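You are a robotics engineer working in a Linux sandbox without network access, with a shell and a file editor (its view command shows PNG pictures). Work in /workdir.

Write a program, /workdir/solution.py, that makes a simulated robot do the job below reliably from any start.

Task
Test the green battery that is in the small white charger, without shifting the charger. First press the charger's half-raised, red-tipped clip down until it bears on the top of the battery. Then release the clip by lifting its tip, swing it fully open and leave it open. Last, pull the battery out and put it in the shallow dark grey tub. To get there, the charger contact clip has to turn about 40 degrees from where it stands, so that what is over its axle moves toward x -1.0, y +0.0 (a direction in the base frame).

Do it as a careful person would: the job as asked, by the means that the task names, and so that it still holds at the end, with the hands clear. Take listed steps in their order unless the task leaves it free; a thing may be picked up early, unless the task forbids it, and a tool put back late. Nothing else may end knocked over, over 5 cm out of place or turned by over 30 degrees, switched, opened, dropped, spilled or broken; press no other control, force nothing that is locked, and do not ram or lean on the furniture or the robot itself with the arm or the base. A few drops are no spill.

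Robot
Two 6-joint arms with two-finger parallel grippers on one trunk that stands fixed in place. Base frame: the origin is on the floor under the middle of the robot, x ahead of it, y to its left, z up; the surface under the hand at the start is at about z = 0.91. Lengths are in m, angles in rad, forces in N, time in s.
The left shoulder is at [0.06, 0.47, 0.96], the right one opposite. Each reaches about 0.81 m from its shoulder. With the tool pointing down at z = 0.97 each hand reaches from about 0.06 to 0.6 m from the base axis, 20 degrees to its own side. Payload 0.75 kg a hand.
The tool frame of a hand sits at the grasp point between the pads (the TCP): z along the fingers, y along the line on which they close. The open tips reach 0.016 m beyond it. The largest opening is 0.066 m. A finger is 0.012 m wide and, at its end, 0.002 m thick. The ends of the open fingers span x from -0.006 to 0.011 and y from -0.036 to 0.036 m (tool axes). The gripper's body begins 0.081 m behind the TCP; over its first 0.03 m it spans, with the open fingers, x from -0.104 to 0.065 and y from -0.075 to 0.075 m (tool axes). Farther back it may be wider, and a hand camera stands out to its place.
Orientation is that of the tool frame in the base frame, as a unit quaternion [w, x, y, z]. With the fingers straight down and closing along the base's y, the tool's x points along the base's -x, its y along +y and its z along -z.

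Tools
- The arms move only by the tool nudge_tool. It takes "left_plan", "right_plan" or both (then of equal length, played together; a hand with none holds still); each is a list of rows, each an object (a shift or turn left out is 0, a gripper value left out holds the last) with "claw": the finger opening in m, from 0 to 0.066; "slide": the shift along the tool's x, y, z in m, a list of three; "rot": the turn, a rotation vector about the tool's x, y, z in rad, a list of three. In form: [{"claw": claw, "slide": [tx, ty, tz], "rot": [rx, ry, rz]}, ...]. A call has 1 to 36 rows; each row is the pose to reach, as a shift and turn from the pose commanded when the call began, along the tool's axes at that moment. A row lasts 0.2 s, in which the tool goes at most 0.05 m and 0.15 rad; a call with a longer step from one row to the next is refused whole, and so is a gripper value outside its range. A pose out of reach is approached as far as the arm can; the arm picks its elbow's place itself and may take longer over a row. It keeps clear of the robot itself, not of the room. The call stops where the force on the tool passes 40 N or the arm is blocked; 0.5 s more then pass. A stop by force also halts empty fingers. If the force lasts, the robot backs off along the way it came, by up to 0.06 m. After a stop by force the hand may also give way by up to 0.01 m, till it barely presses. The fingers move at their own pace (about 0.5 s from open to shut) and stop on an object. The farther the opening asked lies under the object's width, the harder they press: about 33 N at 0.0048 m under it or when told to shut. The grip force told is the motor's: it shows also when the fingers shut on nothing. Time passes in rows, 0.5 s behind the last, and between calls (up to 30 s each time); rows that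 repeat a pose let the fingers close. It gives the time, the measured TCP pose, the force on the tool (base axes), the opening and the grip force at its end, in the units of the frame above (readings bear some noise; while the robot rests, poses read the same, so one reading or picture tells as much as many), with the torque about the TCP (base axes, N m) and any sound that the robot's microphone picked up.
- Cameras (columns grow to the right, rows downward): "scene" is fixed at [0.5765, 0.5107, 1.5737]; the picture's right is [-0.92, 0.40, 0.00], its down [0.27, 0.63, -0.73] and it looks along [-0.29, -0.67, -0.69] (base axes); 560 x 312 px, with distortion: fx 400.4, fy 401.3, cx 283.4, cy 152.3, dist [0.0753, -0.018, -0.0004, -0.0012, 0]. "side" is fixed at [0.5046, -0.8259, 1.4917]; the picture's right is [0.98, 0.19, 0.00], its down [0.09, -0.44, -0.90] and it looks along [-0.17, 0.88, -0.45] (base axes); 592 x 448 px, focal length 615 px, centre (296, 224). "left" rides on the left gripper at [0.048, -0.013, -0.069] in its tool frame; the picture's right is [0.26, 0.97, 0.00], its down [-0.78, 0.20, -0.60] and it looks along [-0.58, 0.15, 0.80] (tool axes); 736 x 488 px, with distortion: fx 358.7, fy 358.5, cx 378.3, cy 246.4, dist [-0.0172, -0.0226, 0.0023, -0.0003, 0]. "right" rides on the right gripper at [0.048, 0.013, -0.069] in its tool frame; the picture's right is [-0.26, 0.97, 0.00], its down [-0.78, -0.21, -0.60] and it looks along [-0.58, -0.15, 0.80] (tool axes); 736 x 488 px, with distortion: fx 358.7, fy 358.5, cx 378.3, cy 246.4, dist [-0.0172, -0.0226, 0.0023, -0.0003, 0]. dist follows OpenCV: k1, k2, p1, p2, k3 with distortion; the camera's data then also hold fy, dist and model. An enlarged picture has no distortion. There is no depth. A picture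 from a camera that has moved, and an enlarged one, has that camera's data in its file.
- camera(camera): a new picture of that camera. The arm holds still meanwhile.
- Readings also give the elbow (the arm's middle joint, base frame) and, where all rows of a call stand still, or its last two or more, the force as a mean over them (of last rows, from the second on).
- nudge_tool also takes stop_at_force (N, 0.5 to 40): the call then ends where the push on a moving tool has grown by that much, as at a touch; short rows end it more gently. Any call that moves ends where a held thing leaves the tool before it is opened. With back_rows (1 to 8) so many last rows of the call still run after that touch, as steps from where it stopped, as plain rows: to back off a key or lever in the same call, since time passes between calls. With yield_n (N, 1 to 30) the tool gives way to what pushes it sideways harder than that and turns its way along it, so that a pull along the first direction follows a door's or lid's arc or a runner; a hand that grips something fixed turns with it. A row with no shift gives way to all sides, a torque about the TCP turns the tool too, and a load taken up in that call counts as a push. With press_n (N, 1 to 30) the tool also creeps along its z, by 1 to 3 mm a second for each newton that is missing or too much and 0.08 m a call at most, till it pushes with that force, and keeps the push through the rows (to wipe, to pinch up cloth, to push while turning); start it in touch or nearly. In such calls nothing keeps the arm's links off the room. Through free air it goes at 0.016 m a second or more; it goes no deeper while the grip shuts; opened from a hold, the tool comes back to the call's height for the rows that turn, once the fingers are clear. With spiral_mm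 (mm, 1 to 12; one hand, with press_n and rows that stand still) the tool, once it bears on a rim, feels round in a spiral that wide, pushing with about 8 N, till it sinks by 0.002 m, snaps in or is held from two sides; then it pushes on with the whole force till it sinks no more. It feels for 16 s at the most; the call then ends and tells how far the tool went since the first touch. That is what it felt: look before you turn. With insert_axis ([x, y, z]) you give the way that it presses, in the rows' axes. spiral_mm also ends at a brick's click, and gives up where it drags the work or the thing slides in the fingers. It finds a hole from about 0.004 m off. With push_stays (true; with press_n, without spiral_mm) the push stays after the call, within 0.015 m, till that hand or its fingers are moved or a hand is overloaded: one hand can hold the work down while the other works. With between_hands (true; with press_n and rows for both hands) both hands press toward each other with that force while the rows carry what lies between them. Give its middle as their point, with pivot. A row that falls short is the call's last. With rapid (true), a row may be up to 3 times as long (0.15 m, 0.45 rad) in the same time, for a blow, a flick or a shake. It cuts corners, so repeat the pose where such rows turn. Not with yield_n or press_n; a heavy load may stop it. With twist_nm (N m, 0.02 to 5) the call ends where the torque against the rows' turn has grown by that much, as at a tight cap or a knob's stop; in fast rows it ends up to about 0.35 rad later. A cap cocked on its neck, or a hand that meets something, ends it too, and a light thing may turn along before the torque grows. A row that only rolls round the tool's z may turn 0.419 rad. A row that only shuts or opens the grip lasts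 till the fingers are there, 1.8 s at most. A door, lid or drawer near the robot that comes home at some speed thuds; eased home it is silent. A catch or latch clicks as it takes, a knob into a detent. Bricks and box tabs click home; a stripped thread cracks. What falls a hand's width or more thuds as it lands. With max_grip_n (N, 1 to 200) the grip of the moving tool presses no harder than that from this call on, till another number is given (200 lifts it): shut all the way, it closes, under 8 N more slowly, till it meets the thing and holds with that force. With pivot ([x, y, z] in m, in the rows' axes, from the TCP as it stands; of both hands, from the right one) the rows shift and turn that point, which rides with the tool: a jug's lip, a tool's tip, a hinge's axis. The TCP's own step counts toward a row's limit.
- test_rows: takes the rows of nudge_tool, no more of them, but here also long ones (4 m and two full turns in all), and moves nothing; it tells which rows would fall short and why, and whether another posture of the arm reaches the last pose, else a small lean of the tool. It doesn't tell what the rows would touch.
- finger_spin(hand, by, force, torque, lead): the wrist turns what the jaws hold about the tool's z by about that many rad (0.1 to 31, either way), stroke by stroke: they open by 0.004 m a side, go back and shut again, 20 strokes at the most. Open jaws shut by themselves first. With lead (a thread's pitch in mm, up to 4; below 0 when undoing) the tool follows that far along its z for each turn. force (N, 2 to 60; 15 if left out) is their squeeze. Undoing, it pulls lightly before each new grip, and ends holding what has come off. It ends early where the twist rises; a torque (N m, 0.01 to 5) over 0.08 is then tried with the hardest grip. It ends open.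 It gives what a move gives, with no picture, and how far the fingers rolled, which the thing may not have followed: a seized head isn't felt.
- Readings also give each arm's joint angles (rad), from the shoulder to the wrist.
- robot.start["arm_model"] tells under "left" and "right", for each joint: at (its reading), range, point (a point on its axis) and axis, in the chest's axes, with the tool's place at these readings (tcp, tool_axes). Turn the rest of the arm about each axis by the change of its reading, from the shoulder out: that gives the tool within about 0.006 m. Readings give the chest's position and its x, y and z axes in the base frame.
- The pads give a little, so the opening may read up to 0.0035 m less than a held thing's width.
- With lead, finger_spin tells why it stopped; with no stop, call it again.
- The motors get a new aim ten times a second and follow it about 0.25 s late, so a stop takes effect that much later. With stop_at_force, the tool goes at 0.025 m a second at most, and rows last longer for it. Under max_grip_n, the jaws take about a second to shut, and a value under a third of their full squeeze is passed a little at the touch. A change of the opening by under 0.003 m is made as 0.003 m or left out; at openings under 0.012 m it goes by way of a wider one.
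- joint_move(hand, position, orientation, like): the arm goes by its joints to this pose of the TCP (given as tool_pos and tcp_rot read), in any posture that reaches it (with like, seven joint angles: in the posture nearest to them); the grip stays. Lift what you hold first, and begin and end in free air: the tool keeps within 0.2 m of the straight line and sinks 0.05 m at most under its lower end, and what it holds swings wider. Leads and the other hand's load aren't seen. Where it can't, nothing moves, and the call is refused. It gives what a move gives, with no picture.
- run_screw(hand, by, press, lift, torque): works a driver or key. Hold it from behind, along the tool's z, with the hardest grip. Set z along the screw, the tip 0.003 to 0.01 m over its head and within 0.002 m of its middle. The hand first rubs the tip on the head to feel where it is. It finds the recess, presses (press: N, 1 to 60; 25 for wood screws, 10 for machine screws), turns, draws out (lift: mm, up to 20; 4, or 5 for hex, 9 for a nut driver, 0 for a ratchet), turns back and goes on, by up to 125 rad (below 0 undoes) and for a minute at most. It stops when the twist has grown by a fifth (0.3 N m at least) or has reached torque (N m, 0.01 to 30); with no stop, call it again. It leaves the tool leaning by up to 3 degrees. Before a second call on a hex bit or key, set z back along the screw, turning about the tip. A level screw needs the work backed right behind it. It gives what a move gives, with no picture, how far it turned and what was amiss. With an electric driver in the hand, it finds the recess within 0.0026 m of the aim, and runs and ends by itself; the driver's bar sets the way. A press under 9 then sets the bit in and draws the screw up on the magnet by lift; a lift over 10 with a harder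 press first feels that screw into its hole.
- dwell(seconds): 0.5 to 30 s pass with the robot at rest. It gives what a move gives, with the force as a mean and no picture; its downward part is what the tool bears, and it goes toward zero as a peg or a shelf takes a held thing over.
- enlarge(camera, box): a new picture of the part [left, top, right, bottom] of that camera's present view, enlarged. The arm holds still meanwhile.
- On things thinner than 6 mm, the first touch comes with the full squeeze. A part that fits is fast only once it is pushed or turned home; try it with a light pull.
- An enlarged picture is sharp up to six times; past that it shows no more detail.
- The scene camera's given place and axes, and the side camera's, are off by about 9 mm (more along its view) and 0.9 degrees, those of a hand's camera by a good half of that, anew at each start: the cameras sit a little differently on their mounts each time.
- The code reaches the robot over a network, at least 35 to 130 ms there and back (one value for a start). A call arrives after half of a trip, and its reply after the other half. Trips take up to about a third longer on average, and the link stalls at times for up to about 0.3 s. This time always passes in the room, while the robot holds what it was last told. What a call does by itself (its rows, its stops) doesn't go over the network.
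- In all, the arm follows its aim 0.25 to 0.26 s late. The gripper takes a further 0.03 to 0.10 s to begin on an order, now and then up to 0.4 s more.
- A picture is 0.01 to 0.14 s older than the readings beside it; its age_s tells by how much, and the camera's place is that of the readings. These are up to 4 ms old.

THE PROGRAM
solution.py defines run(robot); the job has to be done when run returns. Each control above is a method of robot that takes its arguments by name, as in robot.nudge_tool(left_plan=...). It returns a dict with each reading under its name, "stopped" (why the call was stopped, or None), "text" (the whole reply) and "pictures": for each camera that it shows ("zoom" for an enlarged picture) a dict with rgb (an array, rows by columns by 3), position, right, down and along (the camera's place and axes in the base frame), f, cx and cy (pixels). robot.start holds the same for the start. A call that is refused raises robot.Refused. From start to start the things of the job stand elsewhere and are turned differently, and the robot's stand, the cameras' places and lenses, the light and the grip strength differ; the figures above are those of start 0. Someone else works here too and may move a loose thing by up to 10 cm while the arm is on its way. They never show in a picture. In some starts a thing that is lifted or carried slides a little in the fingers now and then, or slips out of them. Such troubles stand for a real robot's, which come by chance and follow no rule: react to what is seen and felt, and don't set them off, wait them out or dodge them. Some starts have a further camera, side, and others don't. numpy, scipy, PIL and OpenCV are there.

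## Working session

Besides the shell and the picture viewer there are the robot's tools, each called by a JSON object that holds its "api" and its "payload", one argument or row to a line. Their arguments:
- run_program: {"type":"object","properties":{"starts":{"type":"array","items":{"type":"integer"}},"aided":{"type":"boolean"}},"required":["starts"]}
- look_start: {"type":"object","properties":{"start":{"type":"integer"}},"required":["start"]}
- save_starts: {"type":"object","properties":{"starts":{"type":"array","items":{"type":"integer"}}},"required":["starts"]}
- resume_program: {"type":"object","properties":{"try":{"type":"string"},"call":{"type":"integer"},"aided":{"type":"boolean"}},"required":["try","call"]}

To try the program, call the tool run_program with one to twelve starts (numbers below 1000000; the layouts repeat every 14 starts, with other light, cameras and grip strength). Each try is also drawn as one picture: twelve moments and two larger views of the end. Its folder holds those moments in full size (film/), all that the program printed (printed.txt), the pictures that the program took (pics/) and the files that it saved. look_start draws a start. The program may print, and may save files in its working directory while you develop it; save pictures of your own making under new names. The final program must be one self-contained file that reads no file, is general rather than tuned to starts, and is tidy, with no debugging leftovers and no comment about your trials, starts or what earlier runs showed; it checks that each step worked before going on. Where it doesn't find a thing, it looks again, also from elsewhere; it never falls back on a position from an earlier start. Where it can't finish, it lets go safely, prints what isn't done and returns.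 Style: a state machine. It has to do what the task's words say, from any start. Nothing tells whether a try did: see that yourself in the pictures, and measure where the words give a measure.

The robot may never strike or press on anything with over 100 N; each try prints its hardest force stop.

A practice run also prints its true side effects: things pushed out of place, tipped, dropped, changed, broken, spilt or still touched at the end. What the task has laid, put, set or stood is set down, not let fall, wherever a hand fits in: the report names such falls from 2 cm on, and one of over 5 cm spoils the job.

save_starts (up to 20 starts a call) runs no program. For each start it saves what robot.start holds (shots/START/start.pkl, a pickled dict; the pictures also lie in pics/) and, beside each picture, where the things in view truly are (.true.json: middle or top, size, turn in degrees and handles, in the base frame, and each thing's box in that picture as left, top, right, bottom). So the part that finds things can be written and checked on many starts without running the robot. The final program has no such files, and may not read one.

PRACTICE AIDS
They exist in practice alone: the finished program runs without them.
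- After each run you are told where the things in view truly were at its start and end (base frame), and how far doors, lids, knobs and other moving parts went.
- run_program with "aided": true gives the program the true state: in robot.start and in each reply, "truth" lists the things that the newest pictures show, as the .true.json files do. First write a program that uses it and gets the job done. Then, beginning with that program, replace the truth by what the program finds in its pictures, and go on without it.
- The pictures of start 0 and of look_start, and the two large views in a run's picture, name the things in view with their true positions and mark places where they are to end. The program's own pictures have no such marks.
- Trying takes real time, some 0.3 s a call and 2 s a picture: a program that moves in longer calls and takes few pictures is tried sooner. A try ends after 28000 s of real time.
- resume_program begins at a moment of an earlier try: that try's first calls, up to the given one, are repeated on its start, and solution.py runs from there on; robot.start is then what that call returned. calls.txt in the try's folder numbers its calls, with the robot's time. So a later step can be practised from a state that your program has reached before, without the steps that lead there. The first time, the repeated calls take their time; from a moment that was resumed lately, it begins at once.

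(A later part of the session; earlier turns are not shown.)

{"api": "run_program", "payload": {
  "starts": [209,400,401,402,403,404,405,406,407,408],
  "aided": true
}}

```text
start 209: the program ran to its end; ended at 94 s after 55 calls; force stops 0; side effects: none; picture: runs/023_start209/film.png
truly, at the start (base frame, m): charger contact clip middle [0.583, 0.16, 1.008], turned to 45.0 degrees (shut -4.0, open 100.0); rechargeable battery middle [0.588, 0.16, 0.955], turned 90.0 degrees; battery tub top [0.506, 0.048, 0.914], turned -20.0 degrees; teal hand towel middle [0.529, -0.369, 0.913], its own corners [[0.684, -0.517, 0.913], [0.686, -0.235, 0.914], [0.383, -0.227, 0.913], [0.38, -0.509, 0.915]], 100% lying open; battery tub middle [0.506, 0.048, 0.92], turned -20.0 degrees; battery charger middle [0.575, 0.16, 0.949], turned -90.0 degrees; white hand towel middle [0.529, -0.699, 0.913], its own corners [[0.684, -0.847, 0.913], [0.686, -0.565, 0.913], [0.383, -0.557, 0.913], [0.38, -0.839, 0.915]], 100% lying open; empty can middle [0.47, 0.55, 0.967], turned 56.0 degrees
truly, at the end (base frame, m): charger contact clip middle [0.614, 0.16, 1.018], turned to 98.6 degrees (shut -4.0, open 100.0); rechargeable battery middle [0.504, 0.046, 0.921], turned -110.0 degrees; battery tub top [0.507, 0.047, 0.914], turned -20.0 degrees; empty can middle [0.47, 0.55, 0.967], turned 56.0 degrees; teal hand towel middle [0.529, -0.369, 0.913], its own corners [[0.684, -0.517, 0.913], [0.686, -0.235, 0.914], [0.383, -0.227, 0.913], [0.38, -0.509, 0.915]], 100% lying open; empty can middle [0.47, 0.64, 0.967], turned -101.0 degrees; white hand towel middle [0.529, -0.699, 0.913], its own corners [[0.684, -0.847, 0.913], [0.686, -0.565, 0.913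], [0.383, -0.557, 0.913], [0.38, -0.839, 0.915]], 100% lying open; battery charger middle [0.575, 0.16, 0.949], turned -90.0 degrees
truly, parts that move: charger contact clip turns from -4 (shut) to 100 (open) degrees: 45 at the start, 0.3 to 98.6 on the way, 98.6 at the end; dehumidifier power button slides from 0 (shut) to 3 (open) mm: -0 at the start, -0 to -0 on the way, -0 at the end; battery charger socket switch turns from -9 (shut) to 9 (open) degrees: 9 at the start, 9 to 9 on the way, 9 at the end
survey approach press open pull carry rel z=0.925 check withdraw

start 400: the program ran to its end; ended at 93 s after 52 calls; force stops 0; side effects: none; picture: runs/023_start400/film.png
truly, at the start (base frame, m): charger contact clip middle [0.533, 0.11, 1.008], turned to 45.0 degrees (shut -4.0, open 100.0); rechargeable battery middle [0.538, 0.11, 0.955], turned 90.0 degrees; battery tub top [0.462, -0.019, 0.914], turned -20.0 degrees; teal hand towel middle [0.479, -0.419, 0.913], its own corners [[0.634, -0.567, 0.913], [0.636, -0.285, 0.914], [0.333, -0.277, 0.913], [0.33, -0.559, 0.915]], 100% lying open; battery charger middle [0.525, 0.11, 0.949], turned -90.0 degrees; battery tub middle [0.462, -0.019, 0.92], turned -20.0 degrees; empty can middle [0.42, 0.5, 0.967], turned 56.0 degrees; white hand towel middle [0.479, -0.749, 0.913], its own corners [[0.634, -0.897, 0.913], [0.636, -0.615, 0.913], [0.333, -0.607, 0.913], [0.33, -0.889, 0.915]], 100% lying open; empty can middle [0.42, 0.59, 0.967], turned -101.0 degrees
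truly, at the end (base frame, m): charger contact clip middle [0.565, 0.11, 1.018], turned to 100.0 degrees (shut -4.0, open 100.0); rechargeable battery middle [0.46, -0.02, 0.921], turned -113.0 degrees; battery tub top [0.463, -0.019, 0.914], turned -20.0 degrees; empty can middle [0.42, 0.5, 0.967], turned 56.0 degrees; teal hand towel middle [0.479, -0.419, 0.913], its own corners [[0.634, -0.567, 0.913], [0.636, -0.285, 0.914], [0.333, -0.277, 0.913], [0.33, -0.559, 0.915]], 100% lying open; empty can middle [0.42, 0.59, 0.967], turned -101.0 degrees; empty can middle [0.42, 0.68, 0.967], turned -143.0 degrees; white hand towel middle [0.479, -0.749, 0.913], its own corners [[0.634, -0.897, 0.913], [0.636, -0.615, 0.913], [0.333, -0.607, 0.913], [0.33, -0.889, 0.915]], 100% lying open; battery charger middle [0.525, 0.11, 0.949], turned -90.0 degrees
truly, parts that move: charger contact clip turns from -4 (shut) to 100 (open) degrees: 45 at the start, 0.1 to 100 on the way, 100 at the end; battery charger socket switch turns from -9 (shut) to 9 (open) degrees: 9 at the start, 9 to 9 on the way, 9 at the end
survey approach press open pull carry rel z=0.925 check withdraw

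start 401: the program ran to its end; ended at 146 s after 92 calls; force stops 0; side effects: none; picture: runs/023_start401/film.png
truly, at the start (base frame, m): charger contact clip middle [0.533, 0.11, 1.008], turned to 45.0 degrees (shut -4.0, open 100.0); rechargeable battery middle [0.538, 0.11, 0.955], turned 90.0 degrees; battery tub top [0.512, -0.154, 0.914], turned -105.0 degrees; battery charger middle [0.525, 0.11, 0.949], turned -90.0 degrees; battery tub middle [0.512, -0.154, 0.92], turned -105.0 degrees; empty can middle [0.42, 0.5, 0.967], turned 56.0 degrees; teal hand towel middle [0.479, -0.419, 0.913], its own corners [[0.634, -0.567, 0.913], [0.636, -0.285, 0.914], [0.333, -0.277, 0.913], [0.33, -0.559, 0.915]], 100% lying open
truly, at the end (base frame, m): charger contact clip middle [0.565, 0.11, 1.018], turned to 100.0 degrees (shut -4.0, open 100.0); rechargeable battery middle [0.511, -0.154, 0.921], turned 164.0 degrees; battery tub top [0.509, -0.154, 0.914], turned -105.0 degrees; empty can middle [0.42, 0.5, 0.967], turned 56.0 degrees; teal hand towel middle [0.479, -0.419, 0.913], its own corners [[0.634, -0.567, 0.913], [0.636, -0.285, 0.914], [0.333, -0.277, 0.913], [0.33, -0.559, 0.915]], 100% lying open; empty can middle [0.42, 0.59, 0.967], turned -101.0 degrees; battery tub middle [0.509, -0.154, 0.92], turned -105.0 degrees; empty can middle [0.42, 0.68, 0.967], turned -143.0 degrees; battery charger middle [0.525, 0.11, 0.949], turned -90.0 degrees
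truly, parts that move: charger contact clip turns from -4 (shut) to 100 (open) degrees: 45 at the start, 0.1 to 100 on the way, 100 at the end; dehumidifier power button slides from 0 (shut) to 3 (open) mm: -0 at the start, -0 to -0 on the way, -0 at the end; battery charger socket switch turns from -9 (shut) to 9 (open) degrees: 9 at the start, 9 to 9 on the way, 9 at the end
survey approach press open pull carry relay rel z=0.921 pick carry rel z=0.921 check withdraw

start 402: the program ran to its end; ended at 91 s after 55 calls; force stops 0; side effects: none; picture: runs/023_start402/film.png
truly, at the start (base frame, m): charger contact clip middle [0.533, 0.16, 1.008], turned to 45.0 degrees (shut -4.0, open 100.0); rechargeable battery middle [0.538, 0.16, 0.955], turned 90.0 degrees; battery tub top [0.356, 0.077, 0.914], turned 129.0 degrees; battery tub middle [0.356, 0.077, 0.92], turned 129.0 degrees; teal hand towel middle [0.479, -0.369, 0.913], its own corners [[0.634, -0.517, 0.913], [0.636, -0.235, 0.914], [0.333, -0.227, 0.913], [0.33, -0.509, 0.915]], 100% lying open; battery charger middle [0.525, 0.16, 0.949], turned -90.0 degrees; white hand towel middle [0.479, -0.699, 0.913], its own corners [[0.634, -0.847, 0.913], [0.636, -0.565, 0.913], [0.333, -0.557, 0.913], [0.33, -0.839, 0.915]], 100% lying open; empty can middle [0.42, 0.55, 0.967], turned 56.0 degrees
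truly, at the end (base frame, m): charger contact clip middle [0.564, 0.159, 1.018], turned to 98.4 degrees (shut -4.0, open 100.0); rechargeable battery middle [0.357, 0.076, 0.921], turned -154.0 degrees; battery tub top [0.354, 0.075, 0.914], turned 129.0 degrees; empty can middle [0.42, 0.55, 0.967], turned 56.0 degrees; teal hand towel middle [0.479, -0.369, 0.913], its own corners [[0.634, -0.517, 0.913], [0.636, -0.235, 0.914], [0.333, -0.227, 0.913], [0.33, -0.509, 0.915]], 100% lying open; white hand towel middle [0.479, -0.699, 0.913], its own corners [[0.634, -0.847, 0.913], [0.636, -0.565, 0.913], [0.333, -0.557, 0.913], [0.33, -0.839, 0.915]], 100% lying open; empty can middle [0.42, 0.64, 0.967], turned -101.0 degrees; battery tub middle [0.354, 0.075, 0.92], turned 129.0 degrees; battery charger middle [0.525, 0.16, 0.949], turned -90.0 degrees
truly, parts that move: charger contact clip turns from -4 (shut) to 100 (open) degrees: 45 at the start, 0.1 to 98.4 on the way, 98.4 at the end; dehumidifier power button slides from 0 (shut) to 3 (open) mm: -0 at the start, -0 to -0 on the way, -0 at the end; battery charger socket switch turns from -9 (shut) to 9 (open) degrees: 9 at the start, 9 to 9 on the way, 9 at the end
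survey approach press open pull carry rel z=0.924 check withdraw

start 403: the program ran to its end; ended at 154 s after 91 calls; force stops 0; side effects: none; picture: runs/023_start403/film.png
truly, at the start (base frame, m): charger contact clip middle [0.533, 0.11, 1.008], turned to 45.0 degrees (shut -4.0, open 100.0); rechargeable battery middle [0.538, 0.11, 0.955], turned 90.0 degrees; battery tub top [0.543, -0.03, 0.914], turned -25.0 degrees; empty can middle [0.42, 0.68, 0.967], turned -143.0 degrees; empty can middle [0.42, 0.59, 0.967], turned -101.0 degrees; empty can middle [0.42, 0.5, 0.967], turned 56.0 degrees; battery tub middle [0.543, -0.03, 0.92], turned -25.0 degrees; battery charger middle [0.525, 0.11, 0.949], turned -90.0 degrees
truly, at the end (base frame, m): charger contact clip middle [0.563, 0.11, 1.018], turned to 97.7 degrees (shut -4.0, open 100.0); rechargeable battery middle [0.543, -0.025, 0.921], turned -120.0 degrees; battery tub top [0.543, -0.03, 0.914], turned -25.0 degrees; empty can middle [0.42, 0.5, 0.967], turned 56.0 degrees; teal hand towel middle [0.479, -0.419, 0.913], its own corners [[0.634, -0.567, 0.913], [0.636, -0.285, 0.914], [0.333, -0.277, 0.913], [0.33, -0.559, 0.915]], 100% lying open; empty can middle [0.42, 0.59, 0.967], turned -101.0 degrees; empty can middle [0.42, 0.68, 0.967], turned -143.0 degrees; battery charger middle [0.525, 0.11, 0.949], turned -90.0 degrees
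truly, parts that move: charger contact clip turns from -4 (shut) to 100 (open) degrees: 45 at the start, 0.2 to 97.7 on the way, 97.7 at the end; dehumidifier power button slides from 0 (shut) to 3 (open) mm: -0 at the start, -0 to -0 on the way, -0 at the end; battery charger socket switch turns from -9 (shut) to 9 (open) degrees: 9 at the start, 9 to 9 on the way, 9 at the end
survey approach press open pull carry relay rel z=0.921 pick carry rel z=0.925 check withdraw

start 404: the program ran to its end; ended at 93 s after 52 calls; force stops 0; side effects: none; picture: runs/023_start404/film.png
truly, at the start (base frame, m): charger contact clip middle [0.533, 0.06, 1.008], turned to 45.0 degrees (shut -4.0, open 100.0); rechargeable battery middle [0.538, 0.06, 0.955], turned 90.0 degrees; battery tub top [0.407, -0.036, 0.914], turned 94.0 degrees; battery tub middle [0.407, -0.036, 0.92], turned 94.0 degrees; battery charger middle [0.525, 0.06, 0.949], turned -90.0 degrees; empty can middle [0.42, 0.45, 0.967], turned 56.0 degrees; empty can middle [0.42, 0.54, 0.967], turned -101.0 degrees; dehumidifier power button middle [0.71, 0.31, 1.292], slid to -0.0 (shut 0.0, open 0.003)
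truly, at the end (base frame, m): charger contact clip middle [0.564, 0.061, 1.018], turned to 98.1 degrees (shut -4.0, open 100.0); rechargeable battery middle [0.406, -0.036, 0.921], turned 179.0 degrees; battery tub top [0.409, -0.036, 0.914], turned 94.0 degrees; empty can middle [0.42, 0.45, 0.967], turned 56.0 degrees; empty can middle [0.42, 0.54, 0.967], turned -101.0 degrees; teal hand towel middle [0.479, -0.469, 0.913], its own corners [[0.634, -0.617, 0.913], [0.636, -0.335, 0.914], [0.333, -0.327, 0.913], [0.33, -0.609, 0.915]], 100% lying open; empty can middle [0.42, 0.63, 0.967], turned -143.0 degrees; battery tub middle [0.409, -0.036, 0.92], turned 94.0 degrees; dehumidifier power button middle [0.71, 0.31, 1.292], slid to -0.0 (shut 0.0, open 0.003)
truly, parts that move: charger contact clip turns from -4 (shut) to 100 (open) degrees: 45 at the start, -0 to 98.1 on the way, 98.1 at the end; dehumidifier power button slides from 0 (shut) to 3 (open) mm: -0 at the start, -0 to -0 on the way, -0 at the end; battery charger socket switch turns from -9 (shut) to 9 (open) degrees: 9 at the start, 9 to 9 on the way, 9 at the end
survey approach press open pull carry rel z=0.923 check withdraw

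start 405: the program ran to its end; ended at 97 s after 54 calls; force stops 0; side effects: none; picture: runs/023_start405/film.png
truly, at the start (base frame, m): charger contact clip middle [0.583, 0.16, 1.008], turned to 45.0 degrees (shut -4.0, open 100.0); rechargeable battery middle [0.588, 0.16, 0.955], turned 90.0 degrees; battery tub top [0.506, 0.048, 0.914], turned -20.0 degrees; empty can middle [0.47, 0.55, 0.967], turned 56.0 degrees; battery tub middle [0.506, 0.048, 0.92], turned -20.0 degrees; battery charger middle [0.575, 0.16, 0.949], turned -90.0 degrees; empty can middle [0.47, 0.64, 0.967], turned -101.0 degrees
truly, at the end (base frame, m): charger contact clip middle [0.615, 0.16, 1.018], turned to 99.0 degrees (shut -4.0, open 100.0); rechargeable battery middle [0.508, 0.05, 0.921], turned -109.0 degrees; battery tub top [0.507, 0.046, 0.914], turned -20.0 degrees; empty can middle [0.47, 0.55, 0.967], turned 56.0 degrees; teal hand towel middle [0.529, -0.369, 0.913], its own corners [[0.684, -0.517, 0.913], [0.686, -0.235, 0.914], [0.383, -0.227, 0.913], [0.38, -0.509, 0.915]], 100% lying open; empty can middle [0.47, 0.64, 0.967], turned -101.0 degrees; battery charger middle [0.576, 0.16, 0.949], turned -90.0 degrees
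truly, parts that move: charger contact clip turns from -4 (shut) to 100 (open) degrees: 45 at the start, 0.1 to 99 on the way, 99 at the end; battery charger socket switch turns from -9 (shut) to 9 (open) degrees: 9 at the start, 9 to 9 on the way, 9 at the end
survey approach press open pull carry rel z=0.924 check withdraw

start 406: the program ran to its end; ended at 151 s after 89 calls; force stops 0; side effects: none; picture: runs/023_start406/film.png
truly, at the start (base frame, m): charger contact clip middle [0.533, 0.16, 1.008], turned to 45.0 degrees (shut -4.0, open 100.0); rechargeable battery middle [0.538, 0.16, 0.955], turned 90.0 degrees; battery tub top [0.506, -0.104, 0.914], turned -14.0 degrees; teal hand towel middle [0.479, -0.369, 0.913], its own corners [[0.634, -0.517, 0.913], [0.636, -0.235, 0.914], [0.333, -0.227, 0.913], [0.33, -0.509, 0.915]], 100% lying open; battery charger middle [0.525, 0.16, 0.949], turned -90.0 degrees; white hand towel middle [0.479, -0.699, 0.913], its own corners [[0.634, -0.847, 0.913], [0.636, -0.565, 0.913], [0.333, -0.557, 0.913], [0.33, -0.839, 0.915]], 100% lying open; empty can middle [0.42, 0.55, 0.967], turned 56.0 degrees; battery tub middle [0.506, -0.104, 0.92], turned -14.0 degrees
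truly, at the end (base frame, m): charger contact clip middle [0.564, 0.159, 1.018], turned to 99.3 degrees (shut -4.0, open 100.0); rechargeable battery middle [0.51, -0.104, 0.921], turned 76.0 degrees; battery tub top [0.506, -0.104, 0.914], turned -14.0 degrees; empty can middle [0.42, 0.55, 0.967], turned 56.0 degrees; teal hand towel middle [0.479, -0.369, 0.913], its own corners [[0.634, -0.517, 0.913], [0.636, -0.235, 0.914], [0.333, -0.227, 0.913], [0.33, -0.509, 0.915]], 100% lying open; empty can middle [0.42, 0.64, 0.967], turned -101.0 degrees; battery charger middle [0.525, 0.159, 0.949], turned -90.0 degrees; battery tub middle [0.506, -0.104, 0.92], turned -14.0 degrees
truly, parts that move: charger contact clip turns from -4 (shut) to 100 (open) degrees: 45 at the start, 0.1 to 99.3 on the way, 99.3 at the end; dehumidifier power button slides from 0 (shut) to 3 (open) mm: -0 at the start, -0 to -0 on the way, -0 at the end; battery charger socket switch turns from -9 (shut) to 9 (open) degrees: 9 at the start, 9 to 9 on the way, 9 at the end; hand vacuum power button slides from 0 (shut) to 2 (open) mm: -0 at the start, -0 to -0 on the way, -0 at the end
survey approach press open pull carry relay rel z=0.921 pick carry rel z=0.921 check withdraw

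start 407: the program ran to its end; ended at 86 s after 50 calls; force stops 0; side effects: none; picture: runs/023_start407/film.png
truly, at the start (base frame, m): charger contact clip middle [0.583, 0.16, 1.008], turned to 45.0 degrees (shut -4.0, open 100.0); rechargeable battery middle [0.588, 0.16, 0.955], turned 90.0 degrees; battery tub top [0.4, 0.014, 0.914], turned 71.0 degrees; battery tub middle [0.4, 0.014, 0.92], turned 71.0 degrees; teal hand towel middle [0.529, -0.369, 0.913], its own corners [[0.684, -0.517, 0.913], [0.686, -0.235, 0.914], [0.383, -0.227, 0.913], [0.38, -0.509, 0.915]], 100% lying open; battery charger middle [0.575, 0.16, 0.949], turned -90.0 degrees; white hand towel middle [0.529, -0.699, 0.913], its own corners [[0.684, -0.847, 0.913], [0.686, -0.565, 0.913], [0.383, -0.557, 0.913], [0.38, -0.839, 0.915]], 100% lying open; empty can middle [0.47, 0.55, 0.967], turned 56.0 degrees
truly, at the end (base frame, m): charger contact clip middle [0.615, 0.16, 1.018], turned to 100.0 degrees (shut -4.0, open 100.0); rechargeable battery middle [0.404, 0.012, 0.921], turned 161.0 degrees; battery tub top [0.401, 0.013, 0.914], turned 71.0 degrees; empty can middle [0.47, 0.55, 0.967], turned 56.0 degrees; teal hand towel middle [0.529, -0.369, 0.913], its own corners [[0.684, -0.517, 0.913], [0.686, -0.235, 0.914], [0.383, -0.227, 0.913], [0.38, -0.509, 0.915]], 100% lying open; empty can middle [0.47, 0.64, 0.967], turned -101.0 degrees; white hand towel middle [0.529, -0.699, 0.913], its own corners [[0.684, -0.847, 0.913], [0.686, -0.565, 0.913], [0.383, -0.557, 0.913], [0.38, -0.839, 0.915]], 100% lying open; battery charger middle [0.575, 0.16, 0.949], turned -90.0 degrees; battery tub middle [0.401, 0.013, 0.92], turned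 71.0 degrees
truly, parts that move: charger contact clip turns from -4 (shut) to 100 (open) degrees: 45 at the start, 0.2 to 100 on the way, 100 at the end; dehumidifier power button slides from 0 (shut) to 3 (open) mm: -0 at the start, -0 to -0 on the way, -0 at the end; battery charger socket switch turns from -9 (shut) to 9 (open) degrees: 9 at the start, 9 to 9 on the way, 9 at the end
survey approach press open pull carry rel z=0.924 check withdraw

start 408: the program ran to its end; ended at 410 s after 242 calls; force stops 0; side effects: none; picture: runs/023_start408/film.png
truly, at the start (base frame, m): charger contact clip middle [0.533, 0.11, 1.008], turned to 45.0 degrees (shut -4.0, open 100.0); rechargeable battery middle [0.538, 0.11, 0.955], turned 90.0 degrees; battery tub top [0.408, -0.194, 0.914], turned 18.0 degrees; teal hand towel middle [0.479, -0.419, 0.913], its own corners [[0.634, -0.567, 0.913], [0.636, -0.285, 0.914], [0.333, -0.277, 0.913], [0.33, -0.559, 0.915]], 100% lying open; battery charger middle [0.525, 0.11, 0.949], turned -90.0 degrees; empty can middle [0.42, 0.5, 0.967], turned 56.0 degrees; battery tub middle [0.408, -0.194, 0.92], turned 18.0 degrees; white hand towel middle [0.479, -0.749, 0.913], its own corners [[0.634, -0.897, 0.913], [0.636, -0.615, 0.913], [0.333, -0.607, 0.913], [0.33, -0.889, 0.915]], 100% lying open; empty can middle [0.42, 0.59, 0.967], turned -101.0 degrees
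truly, at the end (base frame, m): charger contact clip middle [0.565, 0.109, 1.018], turned to 100.0 degrees (shut -4.0, open 100.0); rechargeable battery middle [0.478, -0.05, 0.917], turned 48.0 degrees; battery tub top [0.408, -0.194, 0.914], turned 18.0 degrees; empty can middle [0.42, 0.5, 0.967], turned 56.0 degrees; battery tub middle [0.408, -0.194, 0.92], turned 18.0 degrees; teal hand towel middle [0.479, -0.419, 0.913], its own corners [[0.634, -0.567, 0.913], [0.636, -0.285, 0.914], [0.333, -0.277, 0.913], [0.33, -0.559, 0.915]], 100% lying open; empty can middle [0.42, 0.59, 0.967], turned -101.0 degrees; empty can middle [0.42, 0.68, 0.967], turned -143.0 degrees; battery charger middle [0.525, 0.109, 0.949], turned -90.0 degrees
truly, parts that move: charger contact clip turns from -4 (shut) to 100 (open) degrees: 45 at the start, 0.3 to 100 on the way, 100 at the end; dehumidifier power button slides from 0 (shut) to 3 (open) mm: -0 at the start, -0 to -0 on the way, -0 at the end; battery charger socket switch turns from -9 (shut) to 9 (open) degrees: 9 at the start, 9 to 9 on the way, 9 at the end
Stopped: the step "pick" keeps failing. Not done: putting the battery in the tub.
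survey approach press open pull carry relay rel z=0.921 pick recover pick carry relay rel z=0.924 pick recover pick carry relay rel z=0.918 pick recover pick carry relay rel z=0.918 pick recover pick carry relay rel z=0.917 withdraw
```

```bash
cd /workdir; ls; wc -l src/*.py; ls runs 2>/dev/null | tail -15; cat tmp/lg.sh; cat tmp/mk.sh
```

```text
dev
log.txt
old
pics
runs
shots
solution.py
src
start0
tmp
  145 src/10_geometry.py
  187 src/20_view.py
  341 src/30_things.py
  202 src/40_arm.py
  133 src/50_plan.py
  406 src/60_job.py
 1414 total
022_start346
022_start350
022_start357
022_start373
022_start374
023_start209
023_start400
023_start401
023_start402
023_start403
023_start404
023_start405
023_start406
023_start407
023_start408
# usage: lg.sh run from [to]
awk -v a="== $2" -v b="== ${3:-zzz}" 'index($0,a)==1{p=1} index($0,b)==1{p=0} p' runs/$1/log.txt | sed -E 's/  */ /g; s/array//g; s/ F \[[^]]*\]//; s/ \(rger[^)]*\)//; s/\(clip,[^)]*\) //; s/ [0-9.]+s$//; s/, /,/g' | cut -c1-170
cd /workdir; cat src/*.py dev/debug.py "$@" > solution.py; python3 -m pyflakes src/*.py >/dev/null 2>&1; python3 -c "import solution"
```

```bash
cd /workdir; cat src/60_job.py
```

```text
# ---------------------------------------------------------------- the job

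PITCH = rad(35)
MOST_VISITS = 8


def best_sighting(views, find):
    """The picture in which a thing fits best, with that fit; None if none shows it."""
    found = [(view, fit) for view in views for fit in [find(view)] if fit]
    return max(found, key=lambda pair: pair[1].score, default=None)


def pressing(angle):
    """Where the fingers' lower edge is while they bear on the clip's tip from above."""
    return on_clip(angle, CLIP_LENGTH, CLIP_OVER) + turn(min(angle, PITCH - rad(16)) * Y) @ (0.009 * X)


def lifting(angle):
    """Where the fingers' upper edge is while they bear on the clip's tip from below."""
    return on_clip(angle, CLIP_LENGTH, CLIP_UNDER) + turn(max(angle, PITCH + rad(19)) * Y) @ (0.012 * X)


class Job:
    """Each state is a method that returns the next state's name."""

    def __init__(self, robot):
        self.robot, self.room = robot, Room()
        self.arms = [Arm(robot, hand) for hand in HANDS]
        self.arm, self.heading = self.arms[0], 0.0
        self.cameras = [name for name in robot.start['pictures'] if name not in HANDS]
        self.first_views = [View(robot.start['pictures'][name]) for name in self.cameras]
        self.clip = self.battery = None
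        self.seated = True
        self.visits = collections.Counter()
        self.undone = {'press': 'pressing the clip down', 'open': 'opening the clip',
                       'pull': 'pulling the battery out', 'check': 'putting the battery in the tub'}

    # Moving about

    def park(self, arm):
        side = np.sign(arm.chain.shoulder[1])
        if side * arm.pose[1, 3] < 0.32 or arm.pose[2, 3] < 1.13:
            arm.travel(frame(pointing(-0.3 * side, np.pi / 2), (0.28, 0.35 * side, 1.16)), self.room)

    def other(self, arm):
        return self.arms[1 - self.arms.index(arm)]

    def use(self, arm):
        self.park(self.other(arm))
        self.arm = arm

    def at(self, point, tip):
        """The tool pose that brings a point of the fingers to a point in the charger's frame."""
        axes = pointing(self.heading, PITCH)
        return self.room.charger @ frame(axes, point - axes @ tip)

    def stance(self, back=0.09, height=0.06, pitch=PITCH, aside=0.0):
        """A pose in front of the charger from which the camera sees it."""
        return self.room.charger @ frame(turn((self.heading + aside) * Z)) @ frame(pointing(0, pitch), (-back, 0, height))

    def home_in(self, plan, sight):
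        """Near a planned pose, looking and planning anew at each halt. Give the last plan, or None."""
        seen, near_misses, far_misses = False, 0, 0
        for _ in range(10):
            move = plan()
            if move is None or far_misses >= min(len(move.outlooks), 2):
                return None
            way, swing = apart(self.arm.pose, move.hover)
            if seen and way < 0.012 and swing < rad(17):
                self.arm.settle(move.hover, 0.002)
                return move
            if seen and way < 0.11 and swing < rad(25):
                self.arm.settle(move.hover, 0.003)
                seen = sight() or near_misses > 0
                near_misses += not seen
            else:
                self.arm.travel(move.outlooks[far_misses], self.room)
                seen = sight()
                far_misses += not seen
        return None

    # Looking

    def fixed_views(self):
        return [View(self.robot.camera(camera=name)['pictures'][name]) for name in self.cameras]

    def overlook(self, place, height=0.19):
        """A picture of a place from above, if a hand gets there."""
        arms = sorted(self.arms, key=lambda arm: norm(place - arm.chain.shoulder) - 0.2 * (arm is self.arm))
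        for arm in arms if self.arm.grasp is None else [self.arm]:
            pose = plan_overlook(arm, self.room, place, height)
            if pose is not None:
                self.use(arm)
                arm.travel(pose, self.room)
                return [arm.look()]
        return []

    def tour(self, near):
        """Pictures from ever more places, beginning where the thing was last."""
        places = list(grid((0.45, 0.58), (0.1, -0.1, 0.3, -0.3), [COUNTER_Z]))
        if near is not None:
            yield self.overlook(np.r_[near[:2, 3], COUNTER_Z])
            places.sort(key=lambda place: norm(place - near[:3, 3]))
        yield self.fixed_views()
        for place in places:
            yield self.overlook(place)

    def seek(self, spot, near, name=None, first=()):
        """Look until a thing is spotted. If it is not, give None or, if it is named, give up."""
        for views in itertools.chain([first], self.tour(near)):
            pose = spot(views)
            if pose is not None:
                return pose
        if name:
            raise Trouble(f'{name} is not to be seen')
        return None

    @staticmethod
    def spot_charger(views):
        found = best_sighting(views, find_charger)
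        return found and placed(*found, DECK_Z)

    def spot_tub(self, views):
        found = best_sighting(views, lambda view: find_tub(view, self.room.charger))
        return found and placed(*found, COUNTER_Z)

    def spot_battery(self, views):
        found = best_sighting(views, lambda view: best_fit(find_battery(view, self.room.ground)))
        return found and self.room.rested(found[0].pose @ found[1].pose)

    def sight_clip(self, span, lean):
        """Note the clip's angle, if its tip shows, and whether the battery is in. Give the charger's fit, or None."""
        view = self.arm.look()
        fit = track_charger(view, self.room.charger, span, lean) or track_charger(view, self.room.charger, 0.025, 0.03)
        if fit:
            self.clip, self.seated = clip_angle(view, fit, self.clip), holds_battery(view, fit)
        return fit

    def sight_charger(self, span=0.006, lean=0.01):
        """Like sight_clip, and measure the charger's place where enough of it shows."""
        fit = self.sight_clip(span, lean)
        if fit and fit.in_view > 0.5:
            self.room.charger = self.arm.locate(fit, DECK_Z)
        return fit

    def sight_tub(self, view=None):
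        view = view or self.arm.look()
        fit = track_tub(view, self.room.tub) or find_tub(view, self.room.charger)
        if fit:
            self.room.tub = self.arm.locate(fit, COUNTER_Z)
        return bool(fit)

    def sight_battery(self, view=None):
        view = view or self.arm.look()
        view.pose = self.arm.pose @ self.arm.mount
        fit = best_fit(f for f in find_battery(view, self.room.ground) if apart(view.pose @ f.pose, self.battery)[0] < 0.12)
        if fit:
            self.battery = self.room.rested(view.pose @ fit.pose)
            self.arm.rise += 0.7 * (self.battery - view.pose @ fit.pose)[2, 3]
        return bool(fit)

    # The states

    def survey(self):
        """Find the charger and the tub."""
        views = self.first_views + [arm.view(self.robot.start['pictures'][arm.hand]) for arm in self.arms]
        if self.room.charger is None:
            self.room.charger = self.seek(self.spot_charger, None, 'the charger', views)
            self.room.tub = self.seek(self.spot_tub, None, 'the tub', views)
        else:
            self.room.charger = self.seek(self.spot_charger, self.room.charger, 'the charger')
        return 'approach'

    def approach(self):
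        """Bring a hand before the charger and measure it from there."""
        arms = sorted(self.arms, key=lambda arm: norm(self.room.charger[:3, 3] - arm.chain.shoulder))
        for self.heading, arm in itertools.product(rad([0, -10, 10, -20, 20]), arms):
            if arm.reaches(self.at(lifting(CLIP_OPEN), UPPER_TIP), self.stance(0, 0.04), self.stance(0.14, 0.08)):
                break
        else:
            raise Trouble('the charger is out of reach')
        self.use(arm)
        arm.travel(self.stance(0.11, 0.13, rad(60)), self.room)
        if arm.width < WIDE - 0.005:
            arm.grip(WIDE)
        view, before = arm.look(), self.room.charger
        fit = find_charger(view) or track_charger(view, before, 0.025, 0.05)
        if not fit:
            return 'survey'
        self.room.charger, self.clip = arm.locate(fit, DECK_Z), clip_angle(view, fit)
        if apart(before, self.room.charger)[0] > 0.05:
            return 'approach'
        sightings = []
        for back, height, span, lean in ((0.145, 0.08, 0.02, 0.03), (0.09, 0.06, 0.006, 0.01)):
            arm.settle(self.stance(back, height), 0.004)
            fit = self.sight_charger(span, lean)
            if not fit:
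                return 'approach'
            sightings.append([arm.pose[:3, 3], self.room.charger[:3, 3]])
        # Where the charger seems to move sideways as the hand nears it, the hand's heading is misread.
        way, drift = np.subtract(*sightings[::-1])
        if norm(drift) > 0.012 or self.clip is None:
            return 'approach'
        arm.lean = turn(np.cross(way, drift)[2] / norm(way[:2]) ** 2 * Z) @ arm.lean
        self.room.charger = arm.locate(fit, DECK_Z)
        return next(iter(self.undone))

    def press(self):
        """Push the clip's tip down with the shut fingers."""
        arm, end = self.arm, rad(3 - 2 * self.visits['press'])
        path = [self.at(pressing(a), LOWER_TIP) for a in np.linspace(self.clip + rad(10), end, 13)]
        above = shift(0, 0, 0.02) @ path[0]
        arm.glide(above @ shift(0, 0, -0.01), claw=SHUT)
        arm.settle(path[0], 0.002, 0.008)
        arm.glide(*path[1:], step=0.005, learn=False)
        arm.glide(path[-1] @ shift(0, 0, -0.02), self.stance(), claw=None)
        arm.grip(WIDE)
        self.clip = None
        if not self.sight_charger() or self.clip is None:
            return 'approach'
        if self.clip > rad(4):
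            return 'press'
        del self.undone['press']
        return 'open'

    def open(self):
        """Lift the clip's tip and follow it round to its stop."""
        arm, end = self.arm, CLIP_OPEN + rad(min(2 * self.visits['open'] - 3, 3))
        if self.clip < CLIP_OPEN - rad(3.5):
            path = [self.at(lifting(a), UPPER_TIP) for a in np.linspace(self.clip - rad(8), end, 25)]
            back = shift(*-0.025 * self.room.charger[:3, 0])
            arm.settle(back @ path[0], 0.002, claw=SHUT)
            arm.glide(path[0], step=0.005)
            arm.glide(*path[1:], step=0.005, learn=False)
            arm.glide(back @ path[-1], self.stance(0.06, 0.09))
        aside = rad(35) * np.sign(arm.bearing(self.room.charger[:3, 3]) - yaw_of(self.room.charger)) - self.heading
        arm.glide(self.stance(0.1, 0.085, rad(48), aside), claw=WIDE)
        self.clip = None
        self.sight_clip(0.016, 0.02)
        from_aside = self.clip
        arm.settle(self.stance(), 0.004)
        if not self.sight_charger(0.016) or self.clip is None:
            return 'approach'
        if from_aside is not None:
            self.clip = from_aside
        if self.clip < CLIP_OPEN - rad(3.5):
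            return 'open'
        del self.undone['open']
        return 'pull'

    def pull(self):
        """Take the battery by its top and draw it straight up."""
        if not self.seated:
            del self.undone['pull']
            return 'recover'
        arm, tool = self.arm, self.at(0.04 * Z, PINCH - 0.001 * Z)
        arm.settle(self.at(turn(self.heading * Z) @ (-0.03, 0, 0.043), PINCH), claw=0.03)
        arm.settle(tool, step=0.005)
        arm.grip(0.0)
        if not 0.7 < arm.width / (2 * BATTERY_RADIUS) < 1.15:
            arm.grip(0.03)
            arm.glide(self.stance(), claw=None)
            return 'approach'
        arm.grasp = held_as(inverse(arm.pose) @ self.room.charger @ SEATED)
        arm.glide(shift(0, 0, 0.015) @ tool, step=0.003, learn=False)
        if not shows_green(arm.snap(), inverse(arm.mount) @ arm.grasp, 0.012, 0.018):
            arm.lower(tool, 0.003)
            arm.grip(0.03)
            arm.glide(self.stance())
            return 'approach'
        arm.glide(shift(0, 0, 0.03) @ tool, step=0.005, learn=False)
        arm.glide(self.stance(0.06, 0.075), step=0.01)
        del self.undone['pull']
        return 'carry'

    def carry(self):
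        """Lay the battery in the tub."""
        room, most = self.room, MOST_FALL if self.visits['relay'] else EASY_FALL
        if self.visits['carry'] == 1:
            tub = self.spot_tub(self.fixed_views())
            if tub is not None and apart(tub, room.tub)[0] > 0.03:
                room.tub = tub

        def plan():
            return plan_lay(self.arm, room, self.arm.grasp, room.tub, most)

        move = self.home_in(plan, self.sight_tub)
        if move:
            self.lay(move, 0.009)
            return 'check'
        tub = self.seek(self.spot_tub, room.tub) if plan() else None
        if tub is not None:
            room.tub = tub
        return 'carry' if tub is not None and self.visits['carry'] % 3 else 'relay'

    def lay(self, move, slack):
        self.arm.lower(move.tool, slack)
        self.arm.grip(RELEASE)
        self.battery = move.battery
        self.arm.glide(move.hover, step=0.006, learn=False)
        self.arm.grip(WIDE)

    def relay(self):
        """Lay the battery on a bare part of the counter from which the other hand gets it to the tub."""
        arm, other, room = self.arm, self.other(self.arm), self.room
        views, rated = self.first_views + self.fixed_views(), rate_grasps(other, room)
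        spots = [spot for spot in grid(np.arange(0.38, 0.6, 0.03), np.arange(-0.21, 0.22, 0.03), [COUNTER_Z])
                 if room.is_free(spot, 0.06) and any(is_bare(view, spot - 0.015 * X, room.charger) for view in views)]
        spots.sort(key=lambda spot: max(norm(spot - a.chain.shoulder) for a in self.arms))
        options = []
        for spot, yaw in itertools.product(spots[:10], rad([0, 30, -30, 60, -60, 90])):
            site = level(spot, yaw)
            lay = plan_lay(arm, room, arm.grasp, site, EASY_FALL)
            pick = lay and plan_pick(other, room, room.rested(lay.battery), rated)
            if lay:
                options.append((lay.cost + (pick.cost if pick else 2 * NO_WAY), site))
        if not options:
            raise Trouble('there is no bare place to put the battery down')
        site = min(options, key=lambda option: option[0])[1]
        move = self.home_in(lambda: plan_lay(arm, room, arm.grasp, site, MOST_FALL), lambda: bool(arm.look()))
        if not move:
            return 'relay'
        self.lay(move, 0.012)
        return 'pick'

    def pick(self):
        """Take the loose battery up, with the hand that gets it to the tub best."""
        room = self.room
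        rated = {arm: rate_grasps(arm, room) for arm in self.arms}
        moves = {arm: plan_pick(arm, room, self.battery, rated[arm]) for arm in self.arms}
        arm = min(self.arms, key=lambda a: moves[a].cost if moves[a] else np.inf)
        if not moves[arm]:
            raise Trouble('the battery lies where no hand can take it')
        self.use(arm)
        move = self.home_in(lambda: plan_pick(arm, room, self.battery, rated[arm]), self.sight_battery)
        if not move:
            return 'recover'
        arm.grip(move.opening)
        arm.lower(move.tool, 0.012 * (move.lift > 0))
        arm.grip(0.0)
        if 0.7 < arm.width / (2 * BATTERY_RADIUS) < 1.15:
            arm.grasp = held_as(inverse(move.tool) @ move.battery)
            arm.glide(move.hover, step=0.006, learn=False)
            return 'carry'
        arm.grip(move.opening)
        arm.glide(move.hover, step=0.006, learn=False)
        arm.glide(move.outlooks[0], claw=WIDE)
        return 'recover'

    def recover(self):
        """Find out where the battery has gone."""
        arm = self.arm
        if arm.width < WIDE - 0.005:
            arm.glide(shift(0, 0, 0.02) @ arm.pose @ shift(0, 0, -0.04), learn=False)
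            arm.grip(WIDE)
        if 'pull' in self.undone:
            return 'approach'
        self.battery = self.seek(self.spot_battery, self.battery, 'the battery')
        return 'check' if apart(self.battery, self.room.tub)[0] < 0.07 else 'pick'

    def check(self):
        """See that the battery lies in the tub."""
        for height in (0.09, 0.14):
            for view in self.overlook(self.room.tub[:3, 3], height):
                if self.sight_tub(view) and self.sight_battery(view):
                    if not self.room.in_tub(self.battery):
                        return 'pick'
                    del self.undone['check']
                    return 'done'
        self.room.tub = self.seek(self.spot_tub, self.room.tub, 'the tub')
        return 'recover'

    def withdraw(self):
        """Put down what is held and take both hands away."""
        arm = self.arm
        if arm.grasp is not None:
            sites = (level(spot, yaw) for spot in grid((0.42, 0.5), np.arange(-0.2, 0.21, 0.05), [COUNTER_Z])
                     if self.room.is_free(spot, 0.06) for yaw in (0, np.pi / 2))
            move = next(filter(None, (plan_lay(arm, self.room, arm.grasp, site, MOST_FALL) for site in sites)), None)
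            if move:
                arm.travel(move.hover, self.room)
                self.lay(move, 0.012)
        for arm in self.arms:
            self.park(arm)


def run(robot):
    job, state = Job(robot), 'survey'
    while state != 'done':
        job.visits[state] += 1
        try:
            if job.visits[state] > MOST_VISITS:
                raise Trouble(f'the step "{state}" keeps failing')
            state = getattr(job, state)()
        except Dropped:
            print('The battery has slipped out of the fingers.')
            job.battery, state = job.arm.pose, 'recover'
        except (Trouble, robot.Refused) as trouble:
            print(f'Stopped: {trouble}. Not done: {", ".join(job.undone.values())}.')
            break
    try:
        job.withdraw()
    except (Trouble, Dropped, robot.Refused) as trouble:
        print(f'The hands could not be taken away: {trouble!r}.')
```

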